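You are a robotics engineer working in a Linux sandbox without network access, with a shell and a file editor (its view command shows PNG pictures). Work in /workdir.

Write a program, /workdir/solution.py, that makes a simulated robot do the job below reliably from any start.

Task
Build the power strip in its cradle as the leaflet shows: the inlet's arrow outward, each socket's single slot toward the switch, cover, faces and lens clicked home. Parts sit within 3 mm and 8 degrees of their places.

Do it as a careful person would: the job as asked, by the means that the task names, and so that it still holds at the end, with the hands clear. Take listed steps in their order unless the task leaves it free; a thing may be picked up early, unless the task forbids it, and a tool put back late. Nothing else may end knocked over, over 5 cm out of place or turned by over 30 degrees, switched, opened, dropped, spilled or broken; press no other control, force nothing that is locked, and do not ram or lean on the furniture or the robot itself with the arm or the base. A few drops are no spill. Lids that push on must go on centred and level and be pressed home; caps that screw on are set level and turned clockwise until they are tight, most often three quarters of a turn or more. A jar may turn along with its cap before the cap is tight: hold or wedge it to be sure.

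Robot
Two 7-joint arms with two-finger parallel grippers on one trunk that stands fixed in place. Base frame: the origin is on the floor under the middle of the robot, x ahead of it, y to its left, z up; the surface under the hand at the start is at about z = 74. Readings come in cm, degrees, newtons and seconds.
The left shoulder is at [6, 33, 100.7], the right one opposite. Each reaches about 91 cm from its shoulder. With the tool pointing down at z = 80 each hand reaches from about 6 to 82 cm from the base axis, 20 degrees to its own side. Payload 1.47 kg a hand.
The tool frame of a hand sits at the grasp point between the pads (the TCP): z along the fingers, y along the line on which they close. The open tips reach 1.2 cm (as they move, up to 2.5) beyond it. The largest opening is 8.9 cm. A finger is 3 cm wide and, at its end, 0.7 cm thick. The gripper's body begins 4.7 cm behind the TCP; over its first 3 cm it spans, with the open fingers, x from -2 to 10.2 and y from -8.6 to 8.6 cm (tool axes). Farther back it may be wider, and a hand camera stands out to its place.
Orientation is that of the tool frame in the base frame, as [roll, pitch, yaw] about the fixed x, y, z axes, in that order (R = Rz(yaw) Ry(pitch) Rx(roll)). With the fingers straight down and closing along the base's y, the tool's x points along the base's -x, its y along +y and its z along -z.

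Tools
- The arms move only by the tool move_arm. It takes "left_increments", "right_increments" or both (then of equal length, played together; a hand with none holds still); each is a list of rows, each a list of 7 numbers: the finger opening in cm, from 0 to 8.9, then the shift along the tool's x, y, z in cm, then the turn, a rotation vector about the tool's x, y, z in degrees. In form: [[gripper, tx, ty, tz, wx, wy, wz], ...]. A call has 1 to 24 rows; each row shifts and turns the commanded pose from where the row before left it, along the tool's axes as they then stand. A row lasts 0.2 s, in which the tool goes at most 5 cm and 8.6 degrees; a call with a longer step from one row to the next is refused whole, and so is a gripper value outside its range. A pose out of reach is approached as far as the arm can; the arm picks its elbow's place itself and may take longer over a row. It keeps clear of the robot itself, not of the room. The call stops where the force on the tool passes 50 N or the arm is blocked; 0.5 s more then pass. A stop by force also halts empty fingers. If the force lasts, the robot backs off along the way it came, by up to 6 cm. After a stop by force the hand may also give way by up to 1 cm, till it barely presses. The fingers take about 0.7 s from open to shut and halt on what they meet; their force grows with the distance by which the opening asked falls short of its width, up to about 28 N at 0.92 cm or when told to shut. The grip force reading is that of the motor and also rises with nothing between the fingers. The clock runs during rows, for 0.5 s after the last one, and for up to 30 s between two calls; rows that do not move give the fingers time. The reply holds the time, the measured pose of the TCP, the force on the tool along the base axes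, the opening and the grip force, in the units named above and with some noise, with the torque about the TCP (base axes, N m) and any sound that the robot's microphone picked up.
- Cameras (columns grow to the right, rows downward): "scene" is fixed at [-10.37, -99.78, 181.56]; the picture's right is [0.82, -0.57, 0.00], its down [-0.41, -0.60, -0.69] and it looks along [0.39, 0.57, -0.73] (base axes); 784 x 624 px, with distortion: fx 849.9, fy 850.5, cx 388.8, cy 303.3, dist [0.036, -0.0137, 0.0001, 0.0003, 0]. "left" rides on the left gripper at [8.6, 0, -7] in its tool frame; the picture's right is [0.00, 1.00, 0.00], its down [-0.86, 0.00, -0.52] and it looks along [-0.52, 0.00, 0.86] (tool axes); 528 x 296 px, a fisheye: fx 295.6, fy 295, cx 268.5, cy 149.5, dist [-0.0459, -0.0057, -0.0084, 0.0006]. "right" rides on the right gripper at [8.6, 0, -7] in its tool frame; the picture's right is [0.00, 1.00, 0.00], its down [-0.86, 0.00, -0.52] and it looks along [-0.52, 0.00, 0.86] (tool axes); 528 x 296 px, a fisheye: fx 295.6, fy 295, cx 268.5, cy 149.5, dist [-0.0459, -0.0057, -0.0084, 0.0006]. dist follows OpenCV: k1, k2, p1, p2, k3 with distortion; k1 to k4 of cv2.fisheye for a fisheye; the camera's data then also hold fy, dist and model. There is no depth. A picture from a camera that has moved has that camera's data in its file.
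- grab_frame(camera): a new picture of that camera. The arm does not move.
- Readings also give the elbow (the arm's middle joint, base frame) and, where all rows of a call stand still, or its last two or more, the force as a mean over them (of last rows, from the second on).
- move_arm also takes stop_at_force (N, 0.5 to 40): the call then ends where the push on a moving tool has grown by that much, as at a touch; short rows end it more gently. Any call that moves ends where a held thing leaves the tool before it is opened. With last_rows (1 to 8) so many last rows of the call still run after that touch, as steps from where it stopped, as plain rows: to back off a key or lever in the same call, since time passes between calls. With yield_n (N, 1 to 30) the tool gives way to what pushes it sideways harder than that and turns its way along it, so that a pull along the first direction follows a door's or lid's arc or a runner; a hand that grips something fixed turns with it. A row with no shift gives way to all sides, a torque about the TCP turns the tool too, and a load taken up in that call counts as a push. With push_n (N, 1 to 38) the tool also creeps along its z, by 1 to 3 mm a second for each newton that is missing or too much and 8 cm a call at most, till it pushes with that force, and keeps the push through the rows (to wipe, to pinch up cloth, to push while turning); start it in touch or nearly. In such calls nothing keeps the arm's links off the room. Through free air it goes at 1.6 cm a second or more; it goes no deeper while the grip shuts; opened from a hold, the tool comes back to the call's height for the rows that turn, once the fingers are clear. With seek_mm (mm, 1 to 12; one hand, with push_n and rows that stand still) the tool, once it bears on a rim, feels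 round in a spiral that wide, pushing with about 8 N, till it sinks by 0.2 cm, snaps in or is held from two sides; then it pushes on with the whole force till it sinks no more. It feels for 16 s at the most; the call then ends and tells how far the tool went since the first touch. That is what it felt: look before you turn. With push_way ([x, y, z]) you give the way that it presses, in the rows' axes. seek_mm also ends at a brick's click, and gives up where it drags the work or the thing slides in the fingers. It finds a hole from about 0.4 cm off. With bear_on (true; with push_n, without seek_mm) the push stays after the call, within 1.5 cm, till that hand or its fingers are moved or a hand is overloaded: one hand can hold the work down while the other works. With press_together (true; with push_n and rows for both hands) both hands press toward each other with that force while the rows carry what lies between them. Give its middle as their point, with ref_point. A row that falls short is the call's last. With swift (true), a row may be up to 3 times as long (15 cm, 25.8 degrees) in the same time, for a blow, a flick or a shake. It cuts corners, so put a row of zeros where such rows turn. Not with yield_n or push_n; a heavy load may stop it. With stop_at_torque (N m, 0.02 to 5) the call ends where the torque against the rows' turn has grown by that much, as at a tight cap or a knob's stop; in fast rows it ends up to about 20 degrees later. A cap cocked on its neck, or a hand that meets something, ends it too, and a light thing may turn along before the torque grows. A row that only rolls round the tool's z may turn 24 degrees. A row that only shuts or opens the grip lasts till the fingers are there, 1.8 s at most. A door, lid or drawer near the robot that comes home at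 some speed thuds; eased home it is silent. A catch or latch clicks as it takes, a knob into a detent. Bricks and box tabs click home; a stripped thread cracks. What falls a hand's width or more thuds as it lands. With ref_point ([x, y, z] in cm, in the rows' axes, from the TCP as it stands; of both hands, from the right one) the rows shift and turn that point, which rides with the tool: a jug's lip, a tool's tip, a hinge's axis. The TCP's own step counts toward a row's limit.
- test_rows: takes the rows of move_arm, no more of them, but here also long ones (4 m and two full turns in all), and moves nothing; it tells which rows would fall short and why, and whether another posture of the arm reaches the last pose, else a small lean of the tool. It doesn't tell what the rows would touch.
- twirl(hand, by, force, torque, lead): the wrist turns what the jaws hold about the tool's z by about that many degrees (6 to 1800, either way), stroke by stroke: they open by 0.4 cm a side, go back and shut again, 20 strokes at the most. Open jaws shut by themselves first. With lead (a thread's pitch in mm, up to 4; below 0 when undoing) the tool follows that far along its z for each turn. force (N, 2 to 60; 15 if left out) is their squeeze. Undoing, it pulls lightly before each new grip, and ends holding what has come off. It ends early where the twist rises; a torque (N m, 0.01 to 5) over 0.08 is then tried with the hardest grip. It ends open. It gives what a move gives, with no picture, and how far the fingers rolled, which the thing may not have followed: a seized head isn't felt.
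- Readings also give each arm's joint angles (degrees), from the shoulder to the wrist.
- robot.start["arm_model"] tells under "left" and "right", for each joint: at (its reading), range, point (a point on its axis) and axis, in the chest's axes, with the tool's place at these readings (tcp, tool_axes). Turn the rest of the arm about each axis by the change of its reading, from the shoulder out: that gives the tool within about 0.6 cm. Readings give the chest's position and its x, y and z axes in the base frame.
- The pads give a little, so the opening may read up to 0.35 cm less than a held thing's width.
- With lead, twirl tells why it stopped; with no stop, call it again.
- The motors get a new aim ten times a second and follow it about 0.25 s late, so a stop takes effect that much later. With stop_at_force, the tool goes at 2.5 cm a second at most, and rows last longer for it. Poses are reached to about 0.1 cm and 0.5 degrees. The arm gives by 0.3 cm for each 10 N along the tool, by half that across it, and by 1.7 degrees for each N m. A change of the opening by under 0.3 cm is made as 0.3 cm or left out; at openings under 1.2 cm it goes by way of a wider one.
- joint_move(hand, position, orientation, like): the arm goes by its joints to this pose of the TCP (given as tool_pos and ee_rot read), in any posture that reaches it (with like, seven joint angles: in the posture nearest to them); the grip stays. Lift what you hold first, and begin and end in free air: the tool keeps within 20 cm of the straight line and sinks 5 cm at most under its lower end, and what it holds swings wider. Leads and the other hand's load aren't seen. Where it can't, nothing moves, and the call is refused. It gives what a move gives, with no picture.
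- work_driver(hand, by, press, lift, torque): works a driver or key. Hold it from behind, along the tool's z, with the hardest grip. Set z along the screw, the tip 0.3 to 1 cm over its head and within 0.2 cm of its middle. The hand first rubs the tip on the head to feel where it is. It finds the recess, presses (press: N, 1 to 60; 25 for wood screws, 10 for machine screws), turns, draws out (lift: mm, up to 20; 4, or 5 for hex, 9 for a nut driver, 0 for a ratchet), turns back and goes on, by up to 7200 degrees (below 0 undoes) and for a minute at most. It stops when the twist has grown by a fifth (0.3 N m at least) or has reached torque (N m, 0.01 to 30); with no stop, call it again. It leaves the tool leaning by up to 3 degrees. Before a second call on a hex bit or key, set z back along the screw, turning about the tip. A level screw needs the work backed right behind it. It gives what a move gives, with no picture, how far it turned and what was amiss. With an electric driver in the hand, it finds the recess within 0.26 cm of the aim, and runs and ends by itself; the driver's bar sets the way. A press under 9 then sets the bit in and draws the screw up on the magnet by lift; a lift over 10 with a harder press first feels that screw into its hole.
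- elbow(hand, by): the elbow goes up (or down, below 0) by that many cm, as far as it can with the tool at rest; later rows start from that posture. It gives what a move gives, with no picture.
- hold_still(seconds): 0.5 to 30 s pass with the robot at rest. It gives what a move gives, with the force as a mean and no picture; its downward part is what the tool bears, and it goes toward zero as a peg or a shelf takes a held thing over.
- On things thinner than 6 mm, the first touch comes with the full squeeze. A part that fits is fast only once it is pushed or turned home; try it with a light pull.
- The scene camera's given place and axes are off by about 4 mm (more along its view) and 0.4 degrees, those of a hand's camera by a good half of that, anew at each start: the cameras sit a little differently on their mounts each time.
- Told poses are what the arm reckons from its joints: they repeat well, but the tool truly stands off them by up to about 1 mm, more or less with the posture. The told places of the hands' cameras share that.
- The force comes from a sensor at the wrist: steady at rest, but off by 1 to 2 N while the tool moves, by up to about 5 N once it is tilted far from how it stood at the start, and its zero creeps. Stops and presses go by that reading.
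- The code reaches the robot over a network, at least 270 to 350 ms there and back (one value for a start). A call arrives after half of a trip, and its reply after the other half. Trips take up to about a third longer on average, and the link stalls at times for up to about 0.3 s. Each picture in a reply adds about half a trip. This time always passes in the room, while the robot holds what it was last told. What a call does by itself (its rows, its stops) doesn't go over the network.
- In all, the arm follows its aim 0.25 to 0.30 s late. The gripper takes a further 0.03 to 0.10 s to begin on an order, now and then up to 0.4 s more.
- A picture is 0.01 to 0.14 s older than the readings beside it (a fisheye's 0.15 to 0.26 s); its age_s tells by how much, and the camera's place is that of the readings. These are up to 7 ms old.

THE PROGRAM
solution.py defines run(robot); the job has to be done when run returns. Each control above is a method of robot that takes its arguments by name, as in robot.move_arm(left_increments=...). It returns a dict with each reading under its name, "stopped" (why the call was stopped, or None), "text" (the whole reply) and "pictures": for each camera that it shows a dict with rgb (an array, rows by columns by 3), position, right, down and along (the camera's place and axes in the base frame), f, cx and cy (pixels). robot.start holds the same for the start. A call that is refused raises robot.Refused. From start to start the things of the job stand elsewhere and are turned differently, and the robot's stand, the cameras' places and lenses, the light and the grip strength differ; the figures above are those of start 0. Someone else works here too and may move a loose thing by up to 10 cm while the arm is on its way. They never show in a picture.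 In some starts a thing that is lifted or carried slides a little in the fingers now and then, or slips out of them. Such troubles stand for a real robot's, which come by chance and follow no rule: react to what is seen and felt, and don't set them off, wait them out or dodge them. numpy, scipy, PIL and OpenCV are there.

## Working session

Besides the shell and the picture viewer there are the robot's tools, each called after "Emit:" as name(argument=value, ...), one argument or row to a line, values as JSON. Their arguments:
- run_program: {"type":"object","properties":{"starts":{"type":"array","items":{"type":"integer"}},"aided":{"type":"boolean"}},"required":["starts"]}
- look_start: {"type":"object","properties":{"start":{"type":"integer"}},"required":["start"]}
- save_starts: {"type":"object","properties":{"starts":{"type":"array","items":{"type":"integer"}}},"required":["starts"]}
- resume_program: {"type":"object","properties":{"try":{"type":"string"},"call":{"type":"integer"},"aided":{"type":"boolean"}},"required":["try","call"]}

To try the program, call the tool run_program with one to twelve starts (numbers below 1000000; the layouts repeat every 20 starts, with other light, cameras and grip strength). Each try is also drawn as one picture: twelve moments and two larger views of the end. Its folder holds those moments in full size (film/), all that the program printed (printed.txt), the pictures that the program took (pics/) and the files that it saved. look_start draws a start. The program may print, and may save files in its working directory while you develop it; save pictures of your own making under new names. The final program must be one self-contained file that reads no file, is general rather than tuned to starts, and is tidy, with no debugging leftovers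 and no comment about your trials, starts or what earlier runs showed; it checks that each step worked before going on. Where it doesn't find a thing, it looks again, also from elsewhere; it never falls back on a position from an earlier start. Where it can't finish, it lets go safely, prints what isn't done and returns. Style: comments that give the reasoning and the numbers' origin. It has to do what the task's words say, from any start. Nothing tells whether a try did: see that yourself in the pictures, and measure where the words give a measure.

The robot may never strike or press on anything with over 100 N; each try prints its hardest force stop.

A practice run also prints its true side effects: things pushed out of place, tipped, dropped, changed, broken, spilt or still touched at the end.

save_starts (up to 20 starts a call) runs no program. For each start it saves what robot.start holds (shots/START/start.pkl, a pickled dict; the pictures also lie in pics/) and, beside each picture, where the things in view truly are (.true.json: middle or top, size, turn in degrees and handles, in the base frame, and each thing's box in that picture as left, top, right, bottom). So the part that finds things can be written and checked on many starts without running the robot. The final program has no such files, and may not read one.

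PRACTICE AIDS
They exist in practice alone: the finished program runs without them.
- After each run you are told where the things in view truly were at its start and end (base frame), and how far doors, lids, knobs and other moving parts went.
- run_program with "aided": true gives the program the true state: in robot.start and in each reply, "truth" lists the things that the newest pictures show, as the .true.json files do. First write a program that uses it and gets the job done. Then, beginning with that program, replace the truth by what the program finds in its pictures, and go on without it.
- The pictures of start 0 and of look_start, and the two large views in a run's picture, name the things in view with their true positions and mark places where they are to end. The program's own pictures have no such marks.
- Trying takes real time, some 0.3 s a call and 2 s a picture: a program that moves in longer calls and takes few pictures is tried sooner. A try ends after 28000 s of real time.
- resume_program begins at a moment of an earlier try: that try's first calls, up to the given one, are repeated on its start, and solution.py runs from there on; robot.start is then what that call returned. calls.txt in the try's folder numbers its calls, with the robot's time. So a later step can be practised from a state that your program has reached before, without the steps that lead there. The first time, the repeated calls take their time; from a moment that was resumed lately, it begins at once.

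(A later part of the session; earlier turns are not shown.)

```bash
cd /workdir; cat src/d_find.py; cat src/e_arm.py
```

```text
# --------------------------------------------------------------------------------------------------
# Finding things: their coloured outlines are tried on a picture that is laid out on the table top
# --------------------------------------------------------------------------------------------------

def balanced(image):
    """Without its colour cast; the blue table top serves as the grey card."""
    blue = image[(image[..., 2] > 1.5 * image[..., 0]) & (image[..., 2] > 50)]
    return image * (np.float32([57, 92, 129]) / np.median(blue, 0)) if len(blue) > 3000 else image


def colour_classes(image):
    """One class for each pixel."""
    image = balanced(image)
    r, g, b = image.transpose(2, 0, 1)
    tests = [(b > 1.5 * r) & (b > 1.15 * g) & (b > 62), (r > 1.85 * g) & (r > 70), (g > 1.4 * r) & (g > 1.15 * b),
             (r > 1.45 * b) & (g > 1.15 * b), image.max(2) < 88]
    labels = np.select(tests, [TABLE, RED, GREEN, AMBER, DARK], LIGHT).astype(np.uint8)
    fringe = (labels == LIGHT) & grown(labels == TABLE, 2)  # a strong colour blurred into the blue looks grey
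    for colour in (RED, GREEN, AMBER):
        labels[fringe & grown(labels == colour, 1)] = colour
    return labels


def grown(mask, pixels):
    size = 2 * int(round(pixels)) + 1
    return cv2.dilate(mask.astype(np.uint8), cv2.getStructuringElement(cv2.MORPH_ELLIPSE, (size, size))) > 0


NO_EDGE = 0.2  # support under this speaks against an edge
Match = collections.namedtuple("Match", "gain share table in_view free thing")


class TopView:
    """A view's colour classes as a camera in its place would see them looking straight down.

    Columns go along the base's x, rows along its y; 0 stands for what the picture does not show.
    """
    HALF, FOCAL = 330, 220.0  # pixels; sight lines flatter than 34 degrees are left out

    def __init__(self, view, level, outline=None):
        self.view, self.level, self.eye = view, level, view.pose[:3, 3]
        self.scale = self.FOCAL / (self.eye[2] - level)  # pixels to the cm on the table
        labels = colour_classes(view.image)
        for solid in view.fingers.solids:
            corners = view.project(apply(view.tool, solid)).astype(np.int32)
            cv2.fillConvexPoly(labels, cv2.convexHull(corners), 0)
        labels[grown(labels == 0, 4)] = 0
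        grid = np.dstack(np.meshgrid(*[np.arange(2 * self.HALF)] * 2))
        uv = view.project(self.on_table(grid)).astype(np.float32)
        self.labels = cv2.remap(labels, uv, None, cv2.INTER_NEAREST)
        if outline is not None:  # beyond it, the floor and the table's wooden rim have colours of the kit
            inside = np.zeros(self.labels.shape, np.uint8)
            cv2.fillConvexPoly(inside, self.cast(np.insert(outline, 2, level, axis=1)).astype(np.int32), 1)
            self.labels[(inside == 0) & (self.labels & (LIGHT | DARK | AMBER) > 0)] = TAKEN

    def on_table(self, pixels):
        xy = (np.asarray(pixels) - self.HALF) / self.scale + self.eye[:2]
        return np.concatenate([xy, np.full_like(xy[..., :1], self.level)], -1)

    def cast(self, points):
        d = points - self.eye
        return d[..., :2] / np.maximum(-d[..., 2:], 1.0) * self.FOCAL + self.HALF

    def paint(self, thing, step=1, margin=0):
        """The thing's colours as they should show, at every step-th pixel, and where that patch begins."""
        solids = [apply(thing.pose, corners) for corners, _ in thing.kind.paint]
        shadows = [self.cast(s) for s in solids]
        low = np.floor(np.vstack(shadows).min(0)).astype(int) - margin * step
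        size = ((np.vstack(shadows).max(0) - low) // step).astype(int) + margin + 2
        fine = np.zeros(3 * size[::-1], np.uint8)
        eye = apply(inv(thing.pose), self.eye)
        for n, ((corners, colour), shadow) in enumerate(zip(thing.kind.paint, shadows)):
            behind = n > 0 and hidden(thing.kind.shape.planes[:1], eye, corners.mean(0)[None])[0]
            layer = np.zeros_like(fine)
            cv2.fillConvexPoly(layer, cv2.convexHull(((shadow - low) * 48 / step + 16).astype(np.int32)), 1, shift=4)
            fine[(layer > 0) & ((fine == 0) | (not behind))] = colour
        return fine[1::3, 1::3], low

    def covers(self, thing):
        return norm(thing.middle - self.eye) < 2.2 * (self.eye[2] - self.level) + thing.kind.length / 2

    def take(self, thing):
        """Mark the thing's pixels as accounted for."""
        if self.covers(thing):
            patch, low = self.paint(thing, margin=8)
            rows, columns = np.nonzero(grown(patch > 0, min(8, 1 + 0.25 * self.scale)))
            rows, columns = (np.clip(a, 0, 2 * self.HALF - 1) for a in (rows + low[1], columns + low[0]))
            self.labels[rows, columns] = np.where(self.labels[rows, columns] > TABLE, TAKEN, self.labels[rows, columns])

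    def match(self, thing, radius=0.0, detail=6.0):
        """Slide the thing by up to radius to where its colours fit best, at about detail pixels to the cm.

        gain is the cm2 of the right colour less those of a wrong one, and share that as a part of its
        outline. in_view is the part of it that the picture covers; table is the part of that, and free the
        part of its rim, where the table shows.
        """
        step = max(1, int(round(self.scale / detail)))
        rim = 1 + int(0.4 * self.scale / step + thing.kind.length / 25)
        patch, low = self.paint(thing, step, rim + 3)
        slack = int(np.ceil(radius * self.scale / step))
        window = np.c_[step * np.eye(2), low - slack * step], [n + 2 * slack for n in patch.shape[::-1]]
        seen = cv2.warpAffine(self.labels, *window, flags=cv2.INTER_NEAREST | cv2.WARP_INVERSE_MAP)
        known = (seen > 0) & (seen != TAKEN)

        def tally(values, mask):
            return cv2.matchTemplate(values.astype(np.float32), mask.astype(np.float32), cv2.TM_CCORR)

        # Colour that goes on past the outline counts against the thing; its marks count double.
        ring, main = grown(patch > 0, rim) & (patch == 0), thing.kind.paint[0][1]
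        gain = -0.5 * tally(known & (seen != TABLE), ring)
        for colour in {colour for _, colour in thing.kind.paint}:
            weight = 1 if colour & (main | TABLE) else 2
            gain += weight * tally(known * np.where(seen & colour > 0, 1, -1), patch == colour)
        row, column = np.unravel_index(gain.argmax(), gain.shape)
        there = seen[row:row + patch.shape[0], column:column + patch.shape[1]]
        per_cm = self.FOCAL / (self.eye[2] - thing.middle[2]) / step
        pose = shift((column - slack) / per_cm, (row - slack) / per_cm) @ thing.pose
        area = max(((patch > 0) & (there != TAKEN)).sum(), 0.5 * (patch > 0).sum(), 1)
        beyond = there[grown(patch > 0, rim + 2) & ~ring & (patch == 0)]
        body, outline = there[(patch > 0) & (patch & TABLE == 0)], (patch > 0) | ring
        return Match(gain=gain[row, column] / per_cm ** 2, share=gain[row, column] / area,
                     table=(body == TABLE).sum() / max((body > 0).sum(), 1),
                     in_view=(there[outline] > 0).sum() / max(outline.sum(), 1),
                     free=np.isin(beyond[beyond > 0], (TABLE, TAKEN)).sum() / max((beyond > 0).sum(), 1),
                     thing=Thing(thing.kind, pose, norm(thing.middle - self.eye)))

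    def best_match(self, kind, pixel):
        """The best of all turns of a thing of that kind near the pixel: coarsely first, then finely."""
        spot = self.on_table(pixel)
        spot += (self.eye - spot) * kind.middle[2] / (self.eye[2] - self.level)
        thing = Thing(kind, shift(spot[0], spot[1], self.level))
        if kind.long:  # for each round: the turns to try, the cm to slide, the pixels to the cm
            rounds = [(range(0, 180, 6), 9.0, 1.7), ((0, 180), 7.0, 4.0), (range(-4, 5, 2), 0.6, 4.0)]
        else:
            rounds = [(range(0, 180, 20), 2.5, 4.0), ((0, 180), 0.6, 4.0), (np.arange(-2, 3) * 20 / 3, 0.6, 7.0)]
        for turns, slide, detail in rounds:
            turned = [Thing(kind, thing.moved([0, 0, 0, 0, 0, a])) for a in turns]
            best = max((self.match(t, slide, detail * max(1, 3.5 / kind.length)) for t in turned), key=lambda m: m.gain)
            thing = best.thing
            if best.share < 0.2 or best.free < 0.3:
                break
        return best

    def seeds(self, kinds):
        """Places on the table where a colour is not accounted for, with the kinds that could be there."""
        found = []
        for colour in (LIGHT, DARK, AMBER, RED, GREEN):
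            blobs = cv2.morphologyEx((self.labels == colour).astype(np.uint8), cv2.MORPH_OPEN, np.ones((2, 2)))
            count, number, stats, _ = cv2.connectedComponentsWithStats(blobs)
            areas = stats[:, cv2.CC_STAT_AREA] / self.scale ** 2
            for n in np.flatnonzero(areas[1:] > 0.7) + 1:
                pixels = np.argwhere(number == n)[:, ::-1]
                fits = [k for k in kinds if k.telltale & colour and (areas[n] > 4 if k.long else areas[n] < 70)]
                for group, cell in (([k for k in fits if k.long], 14.0), ([k for k in fits if k.small], 6.0)):
                    # A large patch may be several things that touch, so it is tried piece by piece.
                    pieces = np.ceil((np.ptp(pixels, axis=0) + 1) / (cell * self.scale))
                    index = ((pixels - pixels.min(0)) * pieces // (np.ptp(pixels, axis=0) + 1)) @ (1, 100)
                    for i in np.unique(index) if group else ():
                        found.append((areas[n] + 1e4 * (cell > 9), colour, pixels[index == i], group))
        return [f[1:] for f in sorted(found, key=lambda f: -f[0])]

    def find(self, kinds):
        """The things of these kinds that lie wholly in view and are not yet accounted for."""
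        things = []
        for colour, pixels, group in self.seeds(kinds):
            pixels = pixels[self.labels[pixels[:, 1], pixels[:, 0]] == colour]
            if len(pixels) < 0.7 * self.scale ** 2:
                continue
            matches = [self.best_match(kind, pixels.mean(0)) for kind in group]
            matches = sorted((m for m in matches if min(m.share, m.free) > 0.3), key=lambda m: -m.gain)
            long = group[0].long
            for match in matches[:1 + long]:  # shell and cover have the same outline
                least = (0.6, 0.92, 0.75) if long else (0.3, 0.98, 0.55)
                if all(np.greater((match.share, match.in_view, match.free), least)):
                    thing = sharpened([match.thing], [self.view])
                    edges = edge_support(self.view, thing)
                    dbg_find(self.view, thing, match, edges)  #D
                    # The less sure the colours are, the more of the edges have to be there.
                    if len(edges) > 12 and edges.mean() > max(0.35, (1.3 if long else 1.0) - match.share):
                        things.append(thing)
                        self.take(thing)
                        break
        return things


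def fit_thing(thing, view, slack=0.35, height=0.0):
    """The thing moved so that its edges lie on the picture's: its ends by about slack, and height in z."""
    yaw, tilt = np.minimum(8.0, np.degrees(1.4 * np.array([slack, height]) / thing.kind.length))
    back = inv(view.pose)
    x, _ = fit_edges([(view, thing.kind.shape, lambda x: back @ thing.moved(x))],
                     np.maximum([slack, slack, height, tilt, tilt, yaw], 1e-4))
    fitted = Thing(thing.kind, thing.moved(x), thing.seen_from)
    if thing.kind.small:
        return fitted
    # Long edges say nothing of where a thing is along them, and its marks repeat with the sockets.
    if cross_support(view, fitted)[1] < 0.55:
        pixel = norm(fitted.middle - view.pose[:3, 3]) / view.data["f"]
        fitted = best_slide(fitted, view, np.arange(-PITCH / 2, PITCH / 2, pixel))
    return best_slide(fitted, view, PITCH * np.array([-2, -1, 1, 2])) if thing.kind in (SHELL, COVER) else fitted


def best_slide(thing, view, slides):
    """The thing slid along itself by one of these, if the edges across it speak clearly for that."""
    slid = [Thing(thing.kind, thing.pose @ shift(by), thing.seen_from) for by in slides]
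    return max(slid + [thing], key=lambda t: cross_support(view, t)[0] + 1.5 * (t is thing))


def cross_support(view, thing):
    """For the edges across a long thing: what they speak for it in all, and their mean support."""
    index, _, uv, normal = seen_edges(view, thing.kind.shape, inv(view.pose) @ thing.pose)
    across = np.abs(thing.kind.shape.tangents[index, 0]) < 0.5
    points = support(view, uv[across], normal[across])
    return (points - NO_EDGE).sum(), points.sum() / max(len(points), 1)


def edge_support(view, thing):
    return support(view, *seen_edges(view, thing.kind.shape, inv(view.pose) @ thing.pose)[2:])


def shows(view, thing):
    """Whether the picture has the thing's edges: a true fit scores 0.5 to 0.9, a false one under 0.3.

    A contact block is black on black within its outline, and scores less in the hand's shadow.
    """
    points = edge_support(view, thing)
    return len(points) > 12 and points.mean() > (0.28 if thing.kind.part is BLOCK else 0.38)


def shows_lengthwise(view, thing):
    """The same, and not slid along itself: from near by a rail's ends and copper bands give 5 or more."""
    return shows(view, thing) and (thing.kind is not RAIL or cross_support(view, thing)[0] > 3)


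def sharpened(things, views):
    """The likeliest of the things in its likeliest turn, fitted to the first view.

    Outlines hardly tell turns and ways to lie apart, but pockets, holes, slots, bevels and the arrow do.
    Pictures from several sides are taken close by, where a true edge is plain and more is asked of it.
    """
    tries, least = [], NO_EDGE if len(views) == 1 else 0.5
    for thing in things:
        for angle in range(0, 360 // thing.kind.turns, 180 if thing.kind.long else 90):
            first = fit_thing(Thing(thing.kind, thing.moved([0, 0, 0, 0, 0, angle]), thing.seen_from), views[0])
            fits = [first] + [fit_thing(first, view) for view in views[1:]]
            tries.append((sum((edge_support(*pair) - least).sum() for pair in zip(views, fits)), first))
    dbg_tries(tries, views)  #D
    return max(tries, key=lambda pair: pair[0])[1]


# --------------------------------------------------------------------------------------------------
# Finding a part that has fallen on other things, where it may lie at any height and tilt
# --------------------------------------------------------------------------------------------------

def colour_mask(view, part):
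    """The pixels that could belong to the part, with the marks on it closed over."""
    mask = colour_classes(view.image) & (part.paint[0][1] | part.telltale) > 0
    if part is FACE:  # bluer and darker than the cover
        red, _, blue = balanced(view.image).transpose(2, 0, 1)
        mask &= (blue > 1.045 * red) & (blue < 205)
    _, number, stats, _ = cv2.connectedComponentsWithStats((~mask).astype(np.uint8))
    mask |= stats[number, cv2.CC_STAT_AREA] < 300  # the inlet's arrow covers up to 250 pixels
    return (~grown(~grown(mask, 2), 2)).astype(np.float32)


def filling_poses(size, inside, outside, cell):
    """Unlike poses, the best first, in which a box of that size has much of one field inside it and little
    of the other just outside it. Many are drawn at random, and the best are improved by ever smaller steps.
    """
    random = np.random.default_rng(0)
    skin = random.uniform(-1, 1, (60, 3))
    skin /= np.abs(skin).max(1, keepdims=True)
    layers = ((inside, size / 4, 0.3), (inside, size / 2 - 0.2, 1.0), (outside, size / 2 + 0.3, -0.6))

    def merit(x):
        back = Rotation.from_rotvec(-x[:, 3:], degrees=True).as_matrix()
        return sum(weight * ndimage.map_coordinates(field, (x[:, None, :3] + skin * half @ back).T / cell, order=0)
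                   for field, half, weight in layers).mean(0)

    core = ndimage.uniform_filter(inside, int(size.min() / cell)).ravel().clip(1e-3) ** 6
    centres = np.unravel_index(random.choice(len(core), 20000, p=core / core.sum()), inside.shape)
    x = np.c_[np.transpose(centres) * cell, Rotation.random(20000, 0).as_rotvec(degrees=True)]
    score = merit(x)
    for keep, scatter in [(2000, 0.4)] * 5 + [(500, 0.25)] * 20 + [(200, 0.1)] * 30:
        best = np.argsort(-score)[:keep]
        x, score = x[best], score[best]
        near = x + scatter * np.repeat([1, 45], 3) * random.standard_normal(x.shape)
        better = merit(near)
        x, score = np.where((better > score)[:, None], near, x), np.maximum(better, score)
    poses = []
    for T in map(twist, x[np.argsort(-score)]):
        if all(norm((T - U)[:3, 3]) > 0.6 or np.abs(np.diag(inv(T) @ U)).min() < 0.95 for U in poses):
            poses.append(T)
    return poses


def fit_freely(thing, views, slack=0.25):
    """The thing shifted and tilted every way to lie on the edges in all the views, and what they speak for it."""
    terms = [(view, thing.kind.shape, lambda x, back=inv(view.pose): back @ thing.moved(x)) for view in views]
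    fitted = Thing(thing.kind, thing.moved(fit_edges(terms, slack * np.repeat([1, 32], 3))[0]))
    return fitted, sum((edge_support(view, fitted) - 0.3).sum() for view in views)


def own_support(thing, views, others):
    """The mean support of the thing's edges, but for those that lie on edges of the other things."""
    points = []
    for view in views:
        _, _, uv, normal = seen_edges(view, thing.kind.shape, inv(view.pose) @ thing.pose)
        known = np.vstack([seen_edges(view, t.kind.shape, inv(view.pose) @ t.pose)[2] for t in others])
        own = norm(uv[:, None] - known, axis=2).min(1, initial=9) > 2
        points.extend(support(view, uv[own], normal[own]))
    return sum(points) / max(len(points), 100)


def find_stray(part, views, centre, things):
    """The part anywhere within 12 cm of a point on the table, or None.

    It is in the space that has its colour from every side and that no known thing fills.
    """
    cell, cells = 0.2, (120, 120, 50)
    corner = centre - (12, 12, 0.6)
    grid = corner + cell * np.indices(cells).reshape(3, -1).T
    pixels = [view.project(grid) for view in views]
    seen = [view.within(uv) for view, uv in zip(views, pixels)]
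    votes = sum(within * sample(colour_mask(view, part), uv) for view, uv, within in zip(views, pixels, seen))
    coloured = (votes / np.maximum(sum(seen), len(views) - 1)) ** 3
    filled = grid[:, 2] < centre[2]
    for thing in things:
        filled |= thing.kind.shape.distances(apply(inv(thing.pose), grid), 0.1) < 0
    fields = [ndimage.gaussian_filter(np.where(filled, value, coloured).reshape(cells), 0.7) for value in (-0.5, 0)]
    views = [view.behind(things) for view in views]
    flips = [turn(), turn(x=180), turn(y=180), turn(z=180)][:2 if part.turns > 1 else 4]
    fits = [fit_freely(Thing(part, shift(*corner) @ T @ flip @ shift(*-part.middle)), views)
            for T in filling_poses(part.size, *fields, cell)[:20] for flip in flips]
    fits += [fit_freely(thing, views, 0.4) for thing, _ in sorted(fits, key=lambda fit: -fit[1])[:5]]
    fits = [fit for fit in fits if all(gap(t.kind.shape, t.pose, part.shape, fit[0].pose) > -0.3 for t in things)]
    best, _ = max(fits, key=lambda fit: fit[1], default=(None, 0))
    dbg("stray", best and (best.middle, np.degrees(np.arccos(best.pose[2, 2])), _, [own_support(best, views, things)]))  #D
    # A part that is there scores 0.45 to 0.8, a chance fit on the rails and blocks up to 0.4.
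    return best.as_stray() if best and own_support(best, views, things) > 0.44 else None


# --------------------------------------------------------------------------------------------------
# The arms
# --------------------------------------------------------------------------------------------------

OPEN = 8.9


class Trouble(Exception):
    """A step did not work out; the text says how."""


class NoWay(Trouble):
    """A hand cannot get to where it was sent."""


class Slip(Trouble):
    def __init__(self, kind, where):
        super().__init__(f"the {kind.name} slipped out of the fingers")
        self.part, self.where = kind.part, where


class Kinematics:
    """One arm, from robot.start["arm_model"], used with its elbow straight up (third joint at 0)."""

    def __init__(self, start, hand):
        model = start["arm_model"][hand]
        chest = np.eye(4)
        chest[:3, :3] = np.array(start["chest axes"], float).T
        chest[:3, 3] = start["chest position"]
        self.at = np.array(model["at"], float)
        self.limits = np.array(model["range"], float)
        self.points = apply(chest, model["point"])
        self.axes = np.array(model["axis"], float) @ chest[:3, :3].T
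        self.axes /= norm(self.axes, axis=1, keepdims=True)
        self.tool = shift(*model["tcp"])
        self.tool[:3, :3] = Rotation.from_matrix(np.array(model["tool_axes"], float).T).as_matrix()
        self.tool = chest @ self.tool
        self.shoulder = self.points[0]

    def forward(self, q):
        """The tool's pose, and a point and the axis of each joint."""
        steps = Rotation.from_rotvec(self.axes * np.radians(q - self.at)[:, None]).as_matrix()
        T, points, axes = np.eye(4), np.zeros((7, 3)), np.zeros((7, 3))
        for i, step in enumerate(steps):
            points[i], axes[i] = apply(T, self.points[i]), T[:3, :3] @ self.axes[i]
            T[:3, 3] = points[i] - T[:3, :3] @ step @ self.points[i]
            T[:3, :3] = T[:3, :3] @ step
        return T @ self.tool, points, axes

    def azimuth(self, T):
        d = T[:3, 3] - self.shoulder
        return np.degrees(np.arctan2(d[1], d[0]))

    def solve(self, T):
        """Joint angles for the pose, or None (damped least squares from a half-bent arm)."""
        q = np.array([self.azimuth(T) * self.axes[0, 2], 0, 0, 100, 0, 80, 0.0])
        now, _, axes = self.forward(q)
        q[6] = wrap((heading(T) - heading(now)) * np.sign(axes[6, 2]))
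        for _ in range(20):
            now, points, axes = self.forward(q)
            error = np.r_[T[:3, 3] - now[:3, 3], 30 * cv2.Rodrigues(T[:3, :3] @ now[:3, :3].T)[0][:, 0]]
            if norm(error) < 0.05:
                return wrap(q)
            J = np.vstack([np.cross(axes, now[:3, 3] - points).T, 30 * axes.T])
            J[:, 2] = 0
            step = np.degrees(J.T @ np.linalg.solve(J @ J.T + 0.5 * np.eye(6), error))
            q += step * min(1.0, 25 / np.abs(step).max())
        return None

    def reaches(self, T, spare=1.0):
        """Whether all joints stay inside their range, with degrees to spare for a drifted elbow.

        The elbow is straight at 23 degrees, and the wrist would flip round where its bend passes 0. The
        robot halts a wrist that comes within some 9 cm of the line through its shoulders.
        """
        if abs(wrap(heading(T) - self.azimuth(T))) < 14 * spare:
            return False
        q, margins = self.solve(T), spare * np.array([10, 5, 0, 4, 10, 5, 17])
        if q is None or (q < self.limits[:, 0] + margins).any() or (q > self.limits[:, 1] - margins).any():
            return False
        ahead, aside, above = self.forward(q)[1][5] - self.shoulder * (1, 0, 1)
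        clear = ahead + np.clip(above - 12, 0, 5) > 11 + 3 * spare or abs(aside) > 52
        return clear and q[3] > 28 + 12 * spare and q[5] > 4 + 6 * spare


def reading_pose(reply, hand):
    T = shift(*reply[hand + "_tool_pos"])
    T[:3, :3] = Rotation.from_euler("xyz", reply[hand + "_ee_rot"], degrees=True).as_matrix()
    return T


def between(a, b, step=4.8):
    """Poses from a to b on a straight line, in steps that one row can take."""
    move, rotation = b[:3, 3] - a[:3, 3], untwist(inv(a) @ b)[3:]
    n = int(max(norm(move) / step, norm(rotation) / 8.2)) + 1
    return [shift(*(move * i / n)) @ a @ turn(*(rotation * i / n)) for i in range(1, n + 1)]


class Arm:
    def __init__(self, robot, hand):
        self.robot, self.hand = robot, hand
        self.side = 1 if hand == "left" else -1
        self.kinematics = Kinematics(robot.start, hand)
        self.lens = np.zeros(6)
        self.load = None  # (thing, its pose in the tool's frame) while the fingers hold it
        self.held_width = 0.0
        self.snapped = False  # whether a snap has been heard since the last grasp
        self.read(robot.start)
        self.aim, self.opening = self.pose, min(self.width, OPEN)
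        self.mount = inv(self.pose) @ told_pose(robot.start["pictures"][hand])

    def read(self, reply):
        self.reply, self.pose = reply, reading_pose(reply, self.hand)
        self.width = reply[self.hand + "_gripper_width"]
        self.force = np.array(reply[self.hand + "_wrist_force"], float)  #D
        self.snapped |= "snap" in str(reply.get("heard"))
        self.joints = np.array(reply[self.hand + "_joint angles"], float)

    def look(self):
        return View(self.robot.grab_frame(camera=self.hand)["pictures"][self.hand], self)

    def play(self, poses, **options):
        """Send the tool through the poses, one row each. Gives the reason if it was stopped."""
        steps = [untwist(inv(a) @ b) for a, b in zip([self.aim] + poses, poses)]
        for first in range(0, len(steps), 24):
            rows = [[float(v) for v in (self.opening, *step)] for step in steps[first:first + 24]]
            self.read(self.robot.move_arm(**{self.hand + "_increments": rows}, **options))
            self.aim = poses[first + len(rows) - 1]
            dbg_move(self, rows, options)  #D
            off = untwist(inv(self.pose) @ self.aim)
            stopped = self.reply["stopped"] or (norm(off[:3]) > 1.2 or norm(off[3:]) > 3) and "the arm fell short"
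            if stopped:
                break
        # Rows count from the commanded pose, which is not told. The arm leaves steps under 0.08 cm and
        # 0.5 degrees for later, so that much of the difference from the reading is still owed.
        if stopped and "stop_at_force" in options:
            self.aim = shift(z=self.pose[2, 3] - self.aim[2, 3]) @ self.aim
        elif stopped:
            self.aim = self.pose
        elif norm(steps[-1][:3]) > 0.1:
            self.aim = self.pose @ turn(*np.clip(off[3:], -0.4, 0.4))
        if self.load and (self.width < self.held_width - 0.25 or "left the tool" in str(stopped)):
            (thing, held), self.load, self.aim = self.load, None, self.pose
            raise Slip(thing.kind, (self.pose @ held)[:3, 3])
        return stopped

    def go(self, poses, **options):
        """The same where nothing should be in the way."""
        stopped = self.play(poses, **options)
        if stopped:
            raise Trouble(f"the {self.hand} hand was stopped: {stopped}")

    def rise(self, by):
        self.go(between(self.aim, shift(z=by) @ self.aim, 2.5))

    def grip(self, opening):
        self.opening = float(np.clip(opening, 0.0, OPEN))
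        self.play([self.aim])

    def sink(self, T, force, beyond=0.0, step=0.5):
        """Line up over T and go down to it, or beyond it, till the push has grown by force.

        Gives how far above T the tool is then.
        """
        over = shift(z=self.aim[2, 3] - T[2, 3] - 0.15) @ T
        self.play(between(self.aim, over) + between(over, shift(z=-beyond) @ T, step), stop_at_force=force)
        return self.pose[2, 3] - T[2, 3]

    def swing(self, T):
        """To the pose by the joints, which also puts the elbow back on top. For an empty hand, high up."""
        angles = Rotation.from_matrix(T[:3, :3]).as_euler("xyz", degrees=True)
        self.read(self.robot.joint_move(hand=self.hand, position=T[:3, 3].tolist(), orientation=angles.tolist(),
                                        like=self.kinematics.solve(T).tolist()))
        dbg("swing", self.hand, self.joints, self.reply["stopped"])  #D
        self.aim = self.pose

    def lift_elbow(self):
        """The elbow drifts sideways as the hand turns; on top it is clear of the table and the other arm."""
        if abs(self.joints[2]) > 35:
            self.read(self.robot.elbow(hand=self.hand, by=40.0))
            dbg("elbow", self.joints, (self.pose - self.aim)[:3, 3], self.reply["stopped"])  #D

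    def course(self, a, b):
        """Poses from a to b along a straight line, turning the way round that the last joint allows.

        That joint is at its stop where the camera faces the shoulder, so the hand's heading is counted
        from there, 0 to 360, and changes evenly.
        """
        azimuth = self.kinematics.azimuth
        round_a, round_b = ((heading(T) - azimuth(T)) % 360 for T in (a, b))
        path = []
        for t in np.linspace(0, 1, int(norm((b - a)[:3, 3]) / 4.5 + abs(round_b - round_a) / 30) + 2)[1:]:
            T = shift(*(a + (b - a) * t)[:3, 3])
            lean = lean_of(a) + (lean_of(b) - lean_of(a)) * t
            T = b if t == 1 else tool_pose(T[:3, 3], azimuth(T) + round_a + (round_b - round_a) * t, lean)
            path += between(path[-1] if path else a, T)
        return path
```

```bash
cd /workdir; cat src/f_bench.py src/g_hands.py
```

```text
# --------------------------------------------------------------------------------------------------
# What is known of the table
# --------------------------------------------------------------------------------------------------

class Bench:
    CELL = 0.5
    SPOTS = np.dstack(np.meshgrid(np.arange(0, 125, CELL), np.arange(-100, 100, CELL), indexing="ij"))

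    def __init__(self, level):
        self.level = level
        self.things = []
        self.bare = np.zeros(self.SPOTS.shape[:2], bool)  # where the table top has been seen
        self.stands = []  # tall things that are not of the kit, as shapes in the base frame
        self.upset = None  # the kind of part that may lie toppled, since one has fallen or gone missing

    def all_of(self, kind):
        return [t for t in self.things if t.kind.part is kind]

    def loose(self, kind):
        return [t for t in self.all_of(kind) if t.loose]

    def fixed(self):
        """The cradle and what has been built into it."""
        return [t for t in self.things if not t.loose]

    def note_table(self, view):
        top = TopView(view, self.level)
        uv = top.cast(np.insert(self.SPOTS, 2, self.level, axis=2)).astype(np.float32)
        self.bare |= cv2.remap(top.labels, uv, None, cv2.INTER_NEAREST) == TABLE

    def outline(self):
        """The corners of the table top, as cells of the map."""
        seen = cv2.morphologyEx(self.bare.astype(np.uint8), cv2.MORPH_OPEN, np.ones((5, 5)))
        if not seen.any():
            raise Trouble("the table was not seen")
        return cv2.convexHull(cv2.findNonZero(seen))[:, 0]

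    def over_table(self, thing):
        """A small part may lie half on the table's rim; a long thing found there is the rim itself."""
        row, column = (thing.middle[:2] - self.SPOTS[0, 0]) / self.CELL
        inward = cv2.pointPolygonTest(self.outline(), (column, row), True) * self.CELL
        return inward > (1.0 if thing.kind.long else -1.2)

    def top_view(self, view):
        columns, rows = self.outline().T
        return TopView(view, self.level, self.SPOTS[rows, columns])

    def note_all(self, views):
        """Start from a set of pictures. The table's outline comes first, since it tells what lies on it."""
        for view in views:
            self.note_table(view)
        for view in views:
            self.note(view)
        self.mark_stands()

    def note(self, view, afresh=None):
        """Bring the list of things up to date with a picture; afresh is one to be found anew in it."""
        self.note_table(view)
        top = self.top_view(view)
        doubted = []
        for thing in sorted(self.things, key=lambda t: t.loose):
            distance, long = norm(thing.middle - top.eye), thing.kind.long
            if thing.loose and top.covers(thing):
                match = top.match(thing)
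                if match.in_view > (0.3 if long else 0.9) and match.table > 0.45:
                    self.things.remove(thing)
                    dbg("gone", thing.kind.name, thing.middle, match[:-1])  #D
                    continue
                if not long and match.in_view > 0.99 and distance < (9 if thing is afresh else 0.75) * thing.seen_from:
                    self.things.remove(thing)
                    doubted.append(thing)
                    continue
            top.take(thing)
        self.look_on_rest(top)
        # Long things take long to look for, so that is done only while one is missing.
        kinds = [k for k in (CRADLE, SHELL, COVER, RAIL) if len(self.all_of(k)) < k.count]
        kinds += [RACK] * (RAIL in kinds and not self.all_of(REST))
        for thing in top.find(kinds + list(SMALL_KINDS) + (self.upset.toppled if self.upset else [])):
            self.add(thing, top)
        for old in doubted:
            new = min(self.things, key=lambda t: norm(t.middle - old.middle), default=None)
            if new is None or norm(new.middle - old.middle) > 2:
                self.things.append(old)
            elif new.kind is old.kind and norm(new.middle - old.middle) < 0.6:
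                new.might_be = old.might_be
        dbg_view("note", view, self.things)  #D

    def look_on_rest(self, top):
        """For rails in the rest's two slots, where they begin, and where one that slips may drop back."""
        for rest, T in itertools.product(self.all_of(REST), ON_REST):
            rail = Thing(RAIL, rest.pose @ T, norm(rest.middle - top.eye))
            if len(self.all_of(RAIL)) < RAIL.count and top.covers(rail):
                rail = fit_thing(rail, top.view)
                match = top.match(rail)
                if (match.in_view > 0.7 and match.table < 0.2 and shows(top.view, rail)
                        and all(norm(rail.middle - t.middle) > 3 for t in self.all_of(RAIL))):
                    self.things.append(rail)
                    top.take(rail)

    def add(self, thing, top):
        """Enter a find. Pieces of a long thing, or its shadow, may pass for a small part that cuts into it."""
        clash = [t for t in self.things if gap(t.kind.shape, t.pose, thing.kind.shape, thing.pose) < -0.15]
        if thing.kind.long:
            self.things = [t for t in self.things if t not in clash or t.kind.long or not t.loose]
        elif any(t.kind.long for t in clash):
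            return
        if thing.kind is RACK:
            self.things.append(Thing(REST, thing.pose, thing.seen_from))
            self.look_on_rest(top)
        elif self.over_table(thing) and all(norm(thing.middle - t.middle) > 1.2 for t in self.things):
            if self.upset and self.upset.toppled and self.upset.telltale & thing.kind.telltale:
                thing.might_be = self.upset
            self.things.append(thing)

    def identify(self, thing, views):
        """Put in the thing's place what pictures from all round show it to be, if anything."""
        self.things.remove(thing)
        top = self.top_view(views[0])
        for other in self.things:
            top.take(other)
        kinds = [k for k in [*SMALL_KINDS, RAIL, *thing.might_be.toppled]
                 if k.telltale & thing.might_be.telltale and k.long == thing.kind.long]
        guesses = [Thing(k, top.best_match(k, top.cast(thing.middle)).thing.pose) for k in kinds]
        guesses += [Thing(k, thing.pose) for k in dict.fromkeys(kinds + [thing.kind])]  # a sheen may spoil the colours
        best = sharpened(guesses, [view.behind(self.things) for view in views])
        for v in views: dbg_view("identify", v, [best])  #D
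        if shows(views[0].behind(self.things), best):
            self.things.append(best)

    def mark_stands(self):
        """Any large piece of the table that nothing of the kit accounts for is taken for the leaflet's stand.

        It gets the stand's 35 cm of height, and leans away from the robot by 14 degrees (the stand's is 17).
        """
        unknown = np.zeros(self.bare.shape, np.uint8)
        cv2.fillConvexPoly(unknown, self.outline(), 1)
        unknown[self.bare | grown(self.footprints(), 2)] = 0
        count, number = cv2.connectedComponents(cv2.morphologyEx(unknown, cv2.MORPH_OPEN, np.ones((15, 15))))
        self.stands = []
        for n in range(1, count):
            foot = self.SPOTS[number == n]
            hull = ConvexHull(foot)
            lengths = norm(np.diff(foot[hull.simplices], axis=1)[:, 0], axis=1)
            front = hull.equations[np.argmax(-lengths * hull.equations[:, 0])]
            foot = foot[hull.vertices]
            depth = -(foot @ front[:2] + front[2])
            crest = foot - np.maximum(35 * np.tan(np.radians(14)) - depth, 0)[:, None] * front[:2]
            solid = np.vstack([np.insert(foot, 2, self.level, axis=1), np.insert(crest, 2, self.level + 35, axis=1)])
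            self.stands.append(Shape([solid], step=1.0))
            dbg("stand", foot.tolist(), front)  #D

    def cells(self, points):
        return ((points[..., :2] - self.SPOTS[0, 0]) / self.CELL).round().astype(np.int32)

    def at(self, chart, points):
        """The values of a map under the points; those beyond it get its border's."""
        return chart[tuple(np.clip(self.cells(points), 0, np.array(chart.shape) - 1).T)]

    def footprints(self):
        covered = np.zeros(self.bare.shape, np.uint8)
        for thing in self.things:
            foot = self.cells(apply(thing.pose, np.vstack(thing.kind.shape.solids)))
            cv2.fillConvexPoly(covered, cv2.convexHull(foot[:, ::-1].copy()), 1)
        return covered > 0

    def table(self):
        """The map of bare table, without the specks in it."""
        return cv2.morphologyEx(self.bare.astype(np.uint8), cv2.MORPH_CLOSE, np.ones((3, 3)))

    def spaces(self):
        """The map of how far the nearest thing is, or the table's edge."""
        return cv2.distanceTransform(self.table() * ~self.footprints(), cv2.DIST_L2, 3) * self.CELL

    def clear_for(self, kind, pose, but=None):
        """Whether such a thing would lie wholly on bare table there, 2 cm from all else."""
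        return self.at(self.table(), apply(pose, kind.shape.points)).all() and self.room(kind.shape, pose, [but]) >= 2.0

    def room_to_stands(self, shape, pose):
        return min([2.0] + [gap(stand, np.eye(4), shape, pose) for stand in self.stands])

    def room(self, shape, pose, skip=()):
        """How far a shape at that pose is from the nearest thing, up to 2 cm."""
        points = apply(pose, shape.points)
        low = points[points[:, 2] < self.level + 8]  # nothing of the kit stands higher
        near = [t for t in self.things if t not in skip
                and norm(low - t.middle, axis=1).min(initial=99) < 0.75 * t.kind.length + 2]
        return min([self.room_to_stands(shape, pose)] + [gap(t.kind.shape, t.pose, shape, pose) for t in near])


# --------------------------------------------------------------------------------------------------
# Moving the hands about over the table, and taking stock of it
# --------------------------------------------------------------------------------------------------

TOUCH = 6.0  # newtons; the force reading is off by up to 2 while the tool moves
CLEAR = 7.0  # travelling height of the lowest point; the switch in the strip stands 5.5 cm high
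DOWN = 31.0  # the lean at which a hand's camera looks straight down


class Hands:
    def __init__(self, robot):
        self.arms = [Arm(robot, "right"), Arm(robot, "left")]
        self.bench = Bench(74.0)  # the task's rough height, until a touch has measured it
        self.working = None  # the arm that is over the table; the other one waits at its side
        self.last_seen = {}  # for each kind of part, where to look first if one goes missing

    def bodies(self, arm, T):
        """The hand and what it holds, as (shape, pose), with the tool at T."""
        load = [(arm.load[0].kind.shape, T @ arm.load[1])] if arm.load else []
        return [(hand_shape(round(arm.opening if not load else arm.width, 1)), T)] + load

    def raised(self, arm, T, height=CLEAR):
        lowest = min(apply(pose, shape.points)[:, 2].min() for shape, pose in self.bodies(arm, T))
        return shift(z=max(0.0, self.bench.level + height - lowest)) @ T

    def route(self, arm, start, end):
        """A way between two raised poses, or None.

        At either end the hand may move off to one side, and comes upright if it goes far. That gets it
        round the leaflet and the arm's own limits, and keeps a load over bare table rather than over the
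        open strip and the other parts.
        """

        def room(T):
            return min(self.bench.room_to_stands(*body) for body in self.bodies(arm, T))

        def exits(T):
            steps = [apply(turn(z=way), (by, 0, 0)) for by in (7, 12, 20, 30) for way in range(0, 360, 45)]
            aside = [tool_pose(T[:3, 3] + d, heading(T), lean_of(T) * (norm(d) < 15)) for d in steps]
            return [T] + [self.raised(arm, pose) for pose in aside]

        @functools.lru_cache(None)
        def leg(i, j):
            """The poses from one stop to another, or None if the hand cannot go that way."""
            if i == j:
                return []
            if not all(arm.kinematics.reaches(stops[k]) for k in (i, j) if k not in (0, last)):
                return None
            path = arm.course(stops[i], stops[j])
            free = all(room(T) > need for T in path) and all(arm.kinematics.reaches(T, 0.3) for T in path[1::2])
            return path if free else None

        @functools.lru_cache(None)
        def cost(i, j):
            line = np.linspace(stops[i][:2, 3], stops[j][:2, 3], 25)
            crowded = np.clip(2 - self.bench.at(spaces, line) / 3, 0, 1).mean()  # within 3 to 6 cm of something
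            return (2 + norm(line[-1] - line[0]) * (1 + 4 * crowded * bool(arm.load))) * (i != j)

        need, spaces = min(1.5, room(start) - 0.15, room(end) - 0.15), self.bench.spaces()
        stops = exits(start) + exits(end)
        last = len(stops) // 2
        ways = [((0, i), (i, j), (j, last)) for i in range(last) for j in range(last, 2 * last)]
        for way in sorted(ways, key=lambda way: sum(cost(*pair) for pair in way)):
            if all(leg(*way[k]) is not None for k in (0, 2, 1)):
                return sum((leg(*pair) for pair in way), [])
            if leg.cache_info().currsize > 250:
                break
        return None

    def travel(self, arm, T):
        """Straight up, then across to over T. One arm at a time works over the table."""
        if self.working not in (None, arm):
            self.park()
        self.working = arm
        start = self.raised(arm, arm.aim)
        if start[2, 3] > arm.aim[2, 3] + 0.3:
            arm.go(between(arm.aim, start, 2.5))
        path = self.route(arm, arm.aim, self.raised(arm, T))
        if path is None:
            raise NoWay(f"there is no free way for the {arm.hand} hand")
        start = arm.aim
        stopped = arm.play(path)
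        arm.lift_elbow()
        if stopped:
            arm.go(arm.course(arm.aim, start))
            raise Trouble(f"the {arm.hand} hand was stopped: {stopped}")

    def waiting_pose(self, arm):
        spot = arm.kinematics.shoulder + (27, 17 * arm.side, 0)
        return tool_pose((spot[0], spot[1], self.bench.level + 32), arm.kinematics.azimuth(shift(*spot)) + 180)

    def park(self):
        if self.working:
            self.travel(self.working, self.waiting_pose(self.working))
        self.working = None

    def look_from(self, arm, T):
        self.travel(arm, T)
        if arm.aim[2, 3] > T[2, 3] + 0.5 and arm.sink(T, TOUCH) > 0.4:
            raise Trouble("the hand met something on its way down to look")
        return arm.look()

    def viewpoint(self, arm, point, distance, around, lean):
        """The tool's pose that has the point in the middle of the picture, or None if it cannot be there.

        around is the hand's heading, counted from where its camera is on the shoulder's side.
        """
        T = tool_pose((0, 0, 0), arm.kinematics.azimuth(shift(*point)) + around, lean)
        T = shift(*(point - apply(T @ arm.mount, (0, 0, distance)))) @ T
        free = self.bench.room(hand_shape(OPEN), T) > 1.5
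        return T if free and arm.kinematics.reaches(T) and arm.kinematics.reaches(self.raised(arm, T)) else None

    def survey(self):
        """Pictures straight down from 48 cm, where the fingertips pass over anything up to 35 cm high."""
        views = []
        for arm in self.arms:
            arm.opening = OPEN
            arm.rise(max(0.0, self.bench.level + 38 - arm.pose[2, 3]))
        for arm in sorted(self.arms, key=lambda a: -a.side * a.pose[1, 3]):
            arm.swing(shift(z=6) @ self.waiting_pose(arm))
        for arm in self.arms[::-1]:
            # The fingers hide the near third of a picture, so one covers 32 cm along x and 80 along y.
            for x, y in ([(x, 27) for x in (27, 47, 67)] if arm.side > 0 else
                         [(x, -42) for x in (27, 47, 67)] + [(x, -10) for x in (67, 47, 27)]):
                point = np.array([x, y, self.bench.level])
                around = 180 - arm.kinematics.azimuth(shift(*point))
                T = self.viewpoint(arm, point, 48, around, DOWN if x > 30 else 15)
                if T is not None:
                    views.append(self.look_from(arm, T))
        self.bench.note_all(views)
        return views

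    def look_at(self, point, distance, yaws, leans):
        """A picture with the point in its middle, by the nearer hand if it can; None if neither can."""
        arms = sorted(self.arms, key=lambda a: norm(a.kinematics.shoulder - point) - 15 * (a is self.working))
        for arm, lean, yaw in itertools.product(arms, leans, yaws):
            T = self.viewpoint(arm, point, distance, yaw - arm.kinematics.azimuth(shift(*point)), lean)
            if T is not None:
                arm.opening = OPEN
                with contextlib.suppress(NoWay):
                    return self.look_from(arm, T)
        return None

    def resolve_doubts(self):
        """From one side a toppled part may be a plain box, so it is looked at over all four corners."""
        for thing in [t for t in self.bench.things if t.might_be]:
            yaws = sorted((heading(thing.pose) + np.array([45, 135, 225, 315])) % 360)
            views = [self.look_at(thing.middle, 16 + 8 * thing.kind.long, [yaw], (-10, 5, 20)) for yaw in yaws]
            if any(views):
                self.bench.identify(thing, list(filter(None, views)))
            thing.might_be, thing.seen_from = None, 0.0  # if out of reach, it is taken for what it seems

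    def look_on_table(self, kind, spot):
        view = self.look_at(np.append(spot, self.bench.level), 30 + 8 * kind.long,
                            (180, 150, 210, 120, 240, 60, 300), (DOWN, 0, 55))
        if view:
            self.bench.note(view)
            self.resolve_doubts()

    def look_on_things(self, part, spot):
        """For a small part that has fallen on the strip or leans on something: from above and from all round."""
        point = np.append(spot, self.bench.level)
        views = [self.look_at(point + (0, 0, 2), 26, [yaw], (DOWN, 15)) for yaw in (180, 90)]
        views += [self.look_at(point + (0, 0, 2), 20, [yaw], (5, 20)) for yaw in (45, 135, 225, 315)]
        views = list(filter(None, views))
        if len(views) > 2:
            self.bench.things += filter(None, [find_stray(part, views, point, self.bench.things)])
        for v in views: dbg_view("stray", v, self.bench.things)  #D

    def search(self, kind, near):
        """Look for one more thing of the kind: round a place, then in ever wider rings, then along the strip."""
        known, self.bench.upset, near = len(self.bench.all_of(kind)), kind, near[:2]
        grid = sorted(itertools.product((32, 50, 68, 82), range(-70, 71, 20)), key=lambda spot: norm(spot - near))
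        looks = [(self.look_on_table, spot) for spot in [near, near - (8, 0), near + (8, 0), *grid]]
        looks.insert(7, (self.look_on_things, near))
        for cradle, x in itertools.product(self.bench.all_of(CRADLE), (-9, 9)):
            looks.append((self.look_on_things, apply(cradle.pose, (x, 0, 0))[:2]))
        for look, spot in looks:
            if look == self.look_on_table or kind.small:
                look(kind, spot)
            if len(self.bench.all_of(kind)) > known:
                return
        raise Trouble(f"no {kind.name} was found")

    def touch_level(self, arm, cradle):
        """The table's height, from a touch of the shut fingertips on the cradle's plate."""
        spot = apply(cradle.pose, (-6, 0, PLATE + tip_reach(0)))
        T = tool_pose(spot, arm.kinematics.azimuth(shift(*spot)) + 180)
        arm.opening = 0.0
        self.travel(arm, T)
        arm.sink(shift(z=1.0) @ T, TOUCH)
        high = arm.sink(T, 3.0, beyond=1.0, step=0.1)
        dbg("level", arm.hand, high, arm.force)  #D
        arm.rise(3.0)
        arm.opening = OPEN
        if abs(high) > 0.8:
            raise Trouble("the cradle's plate was not felt")
        return self.bench.level + high

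    def calibrate(self, arm, cradle, views):
        """Find how the camera truly sits on the hand, from the cradle seen from several sides and heights."""
        views = [v for v in views if v.arm is arm]
        for end, rounds in ((-14, (90, 180, 270)), (14, (240, 120))):
            for around in rounds:
                T = self.viewpoint(arm, apply(cradle.pose, (end, 0, PLATE)), 15.5, around, 0)
                if T is not None:
                    with contextlib.suppress(NoWay):
                        views.append(self.look_from(arm, T))

        def placed(x):
            return cradle.moved([x[6], x[7], 0, 0, 0, x[8]])

        terms = [(v, CRADLE.shape, lambda x, told=v.told: inv(told @ twist(x[:6])) @ placed(x)) for v in views]
        x, fit = fit_edges(terms, [0.3] * 6 + [0.5, 0.5, 1.0])  # the task puts the mounting within 3 mm, 0.3 degrees
        arm.lens, cradle.pose = x[:6], placed(x)
        dbg("calibrated", arm.hand, x, fit, len(views), cradle.pose[:3, 3], heading(cradle.pose))  #D
        for v in views: dbg_view("cal", v, [cradle])  #D

    def take_stock(self):
        """Find everything, then measure the table's height and the cameras, and go over the pictures again."""
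        views = self.survey()
        if not self.bench.all_of(CRADLE):
            self.search(CRADLE, np.array([50.0, 0.0]))
        cradle = self.bench.all_of(CRADLE)[0]
        level = self.touch_level(self.arms[0], cradle)
        cradle.pose = shift(z=level - self.bench.level) @ cradle.pose
        for arm in self.arms[::-1]:
            self.calibrate(arm, cradle, views)
        self.bench = Bench(level)
        self.bench.things.append(cradle)
        self.bench.note_all(views)
        dbg_things(self.bench.things)  #D
        return cradle
```

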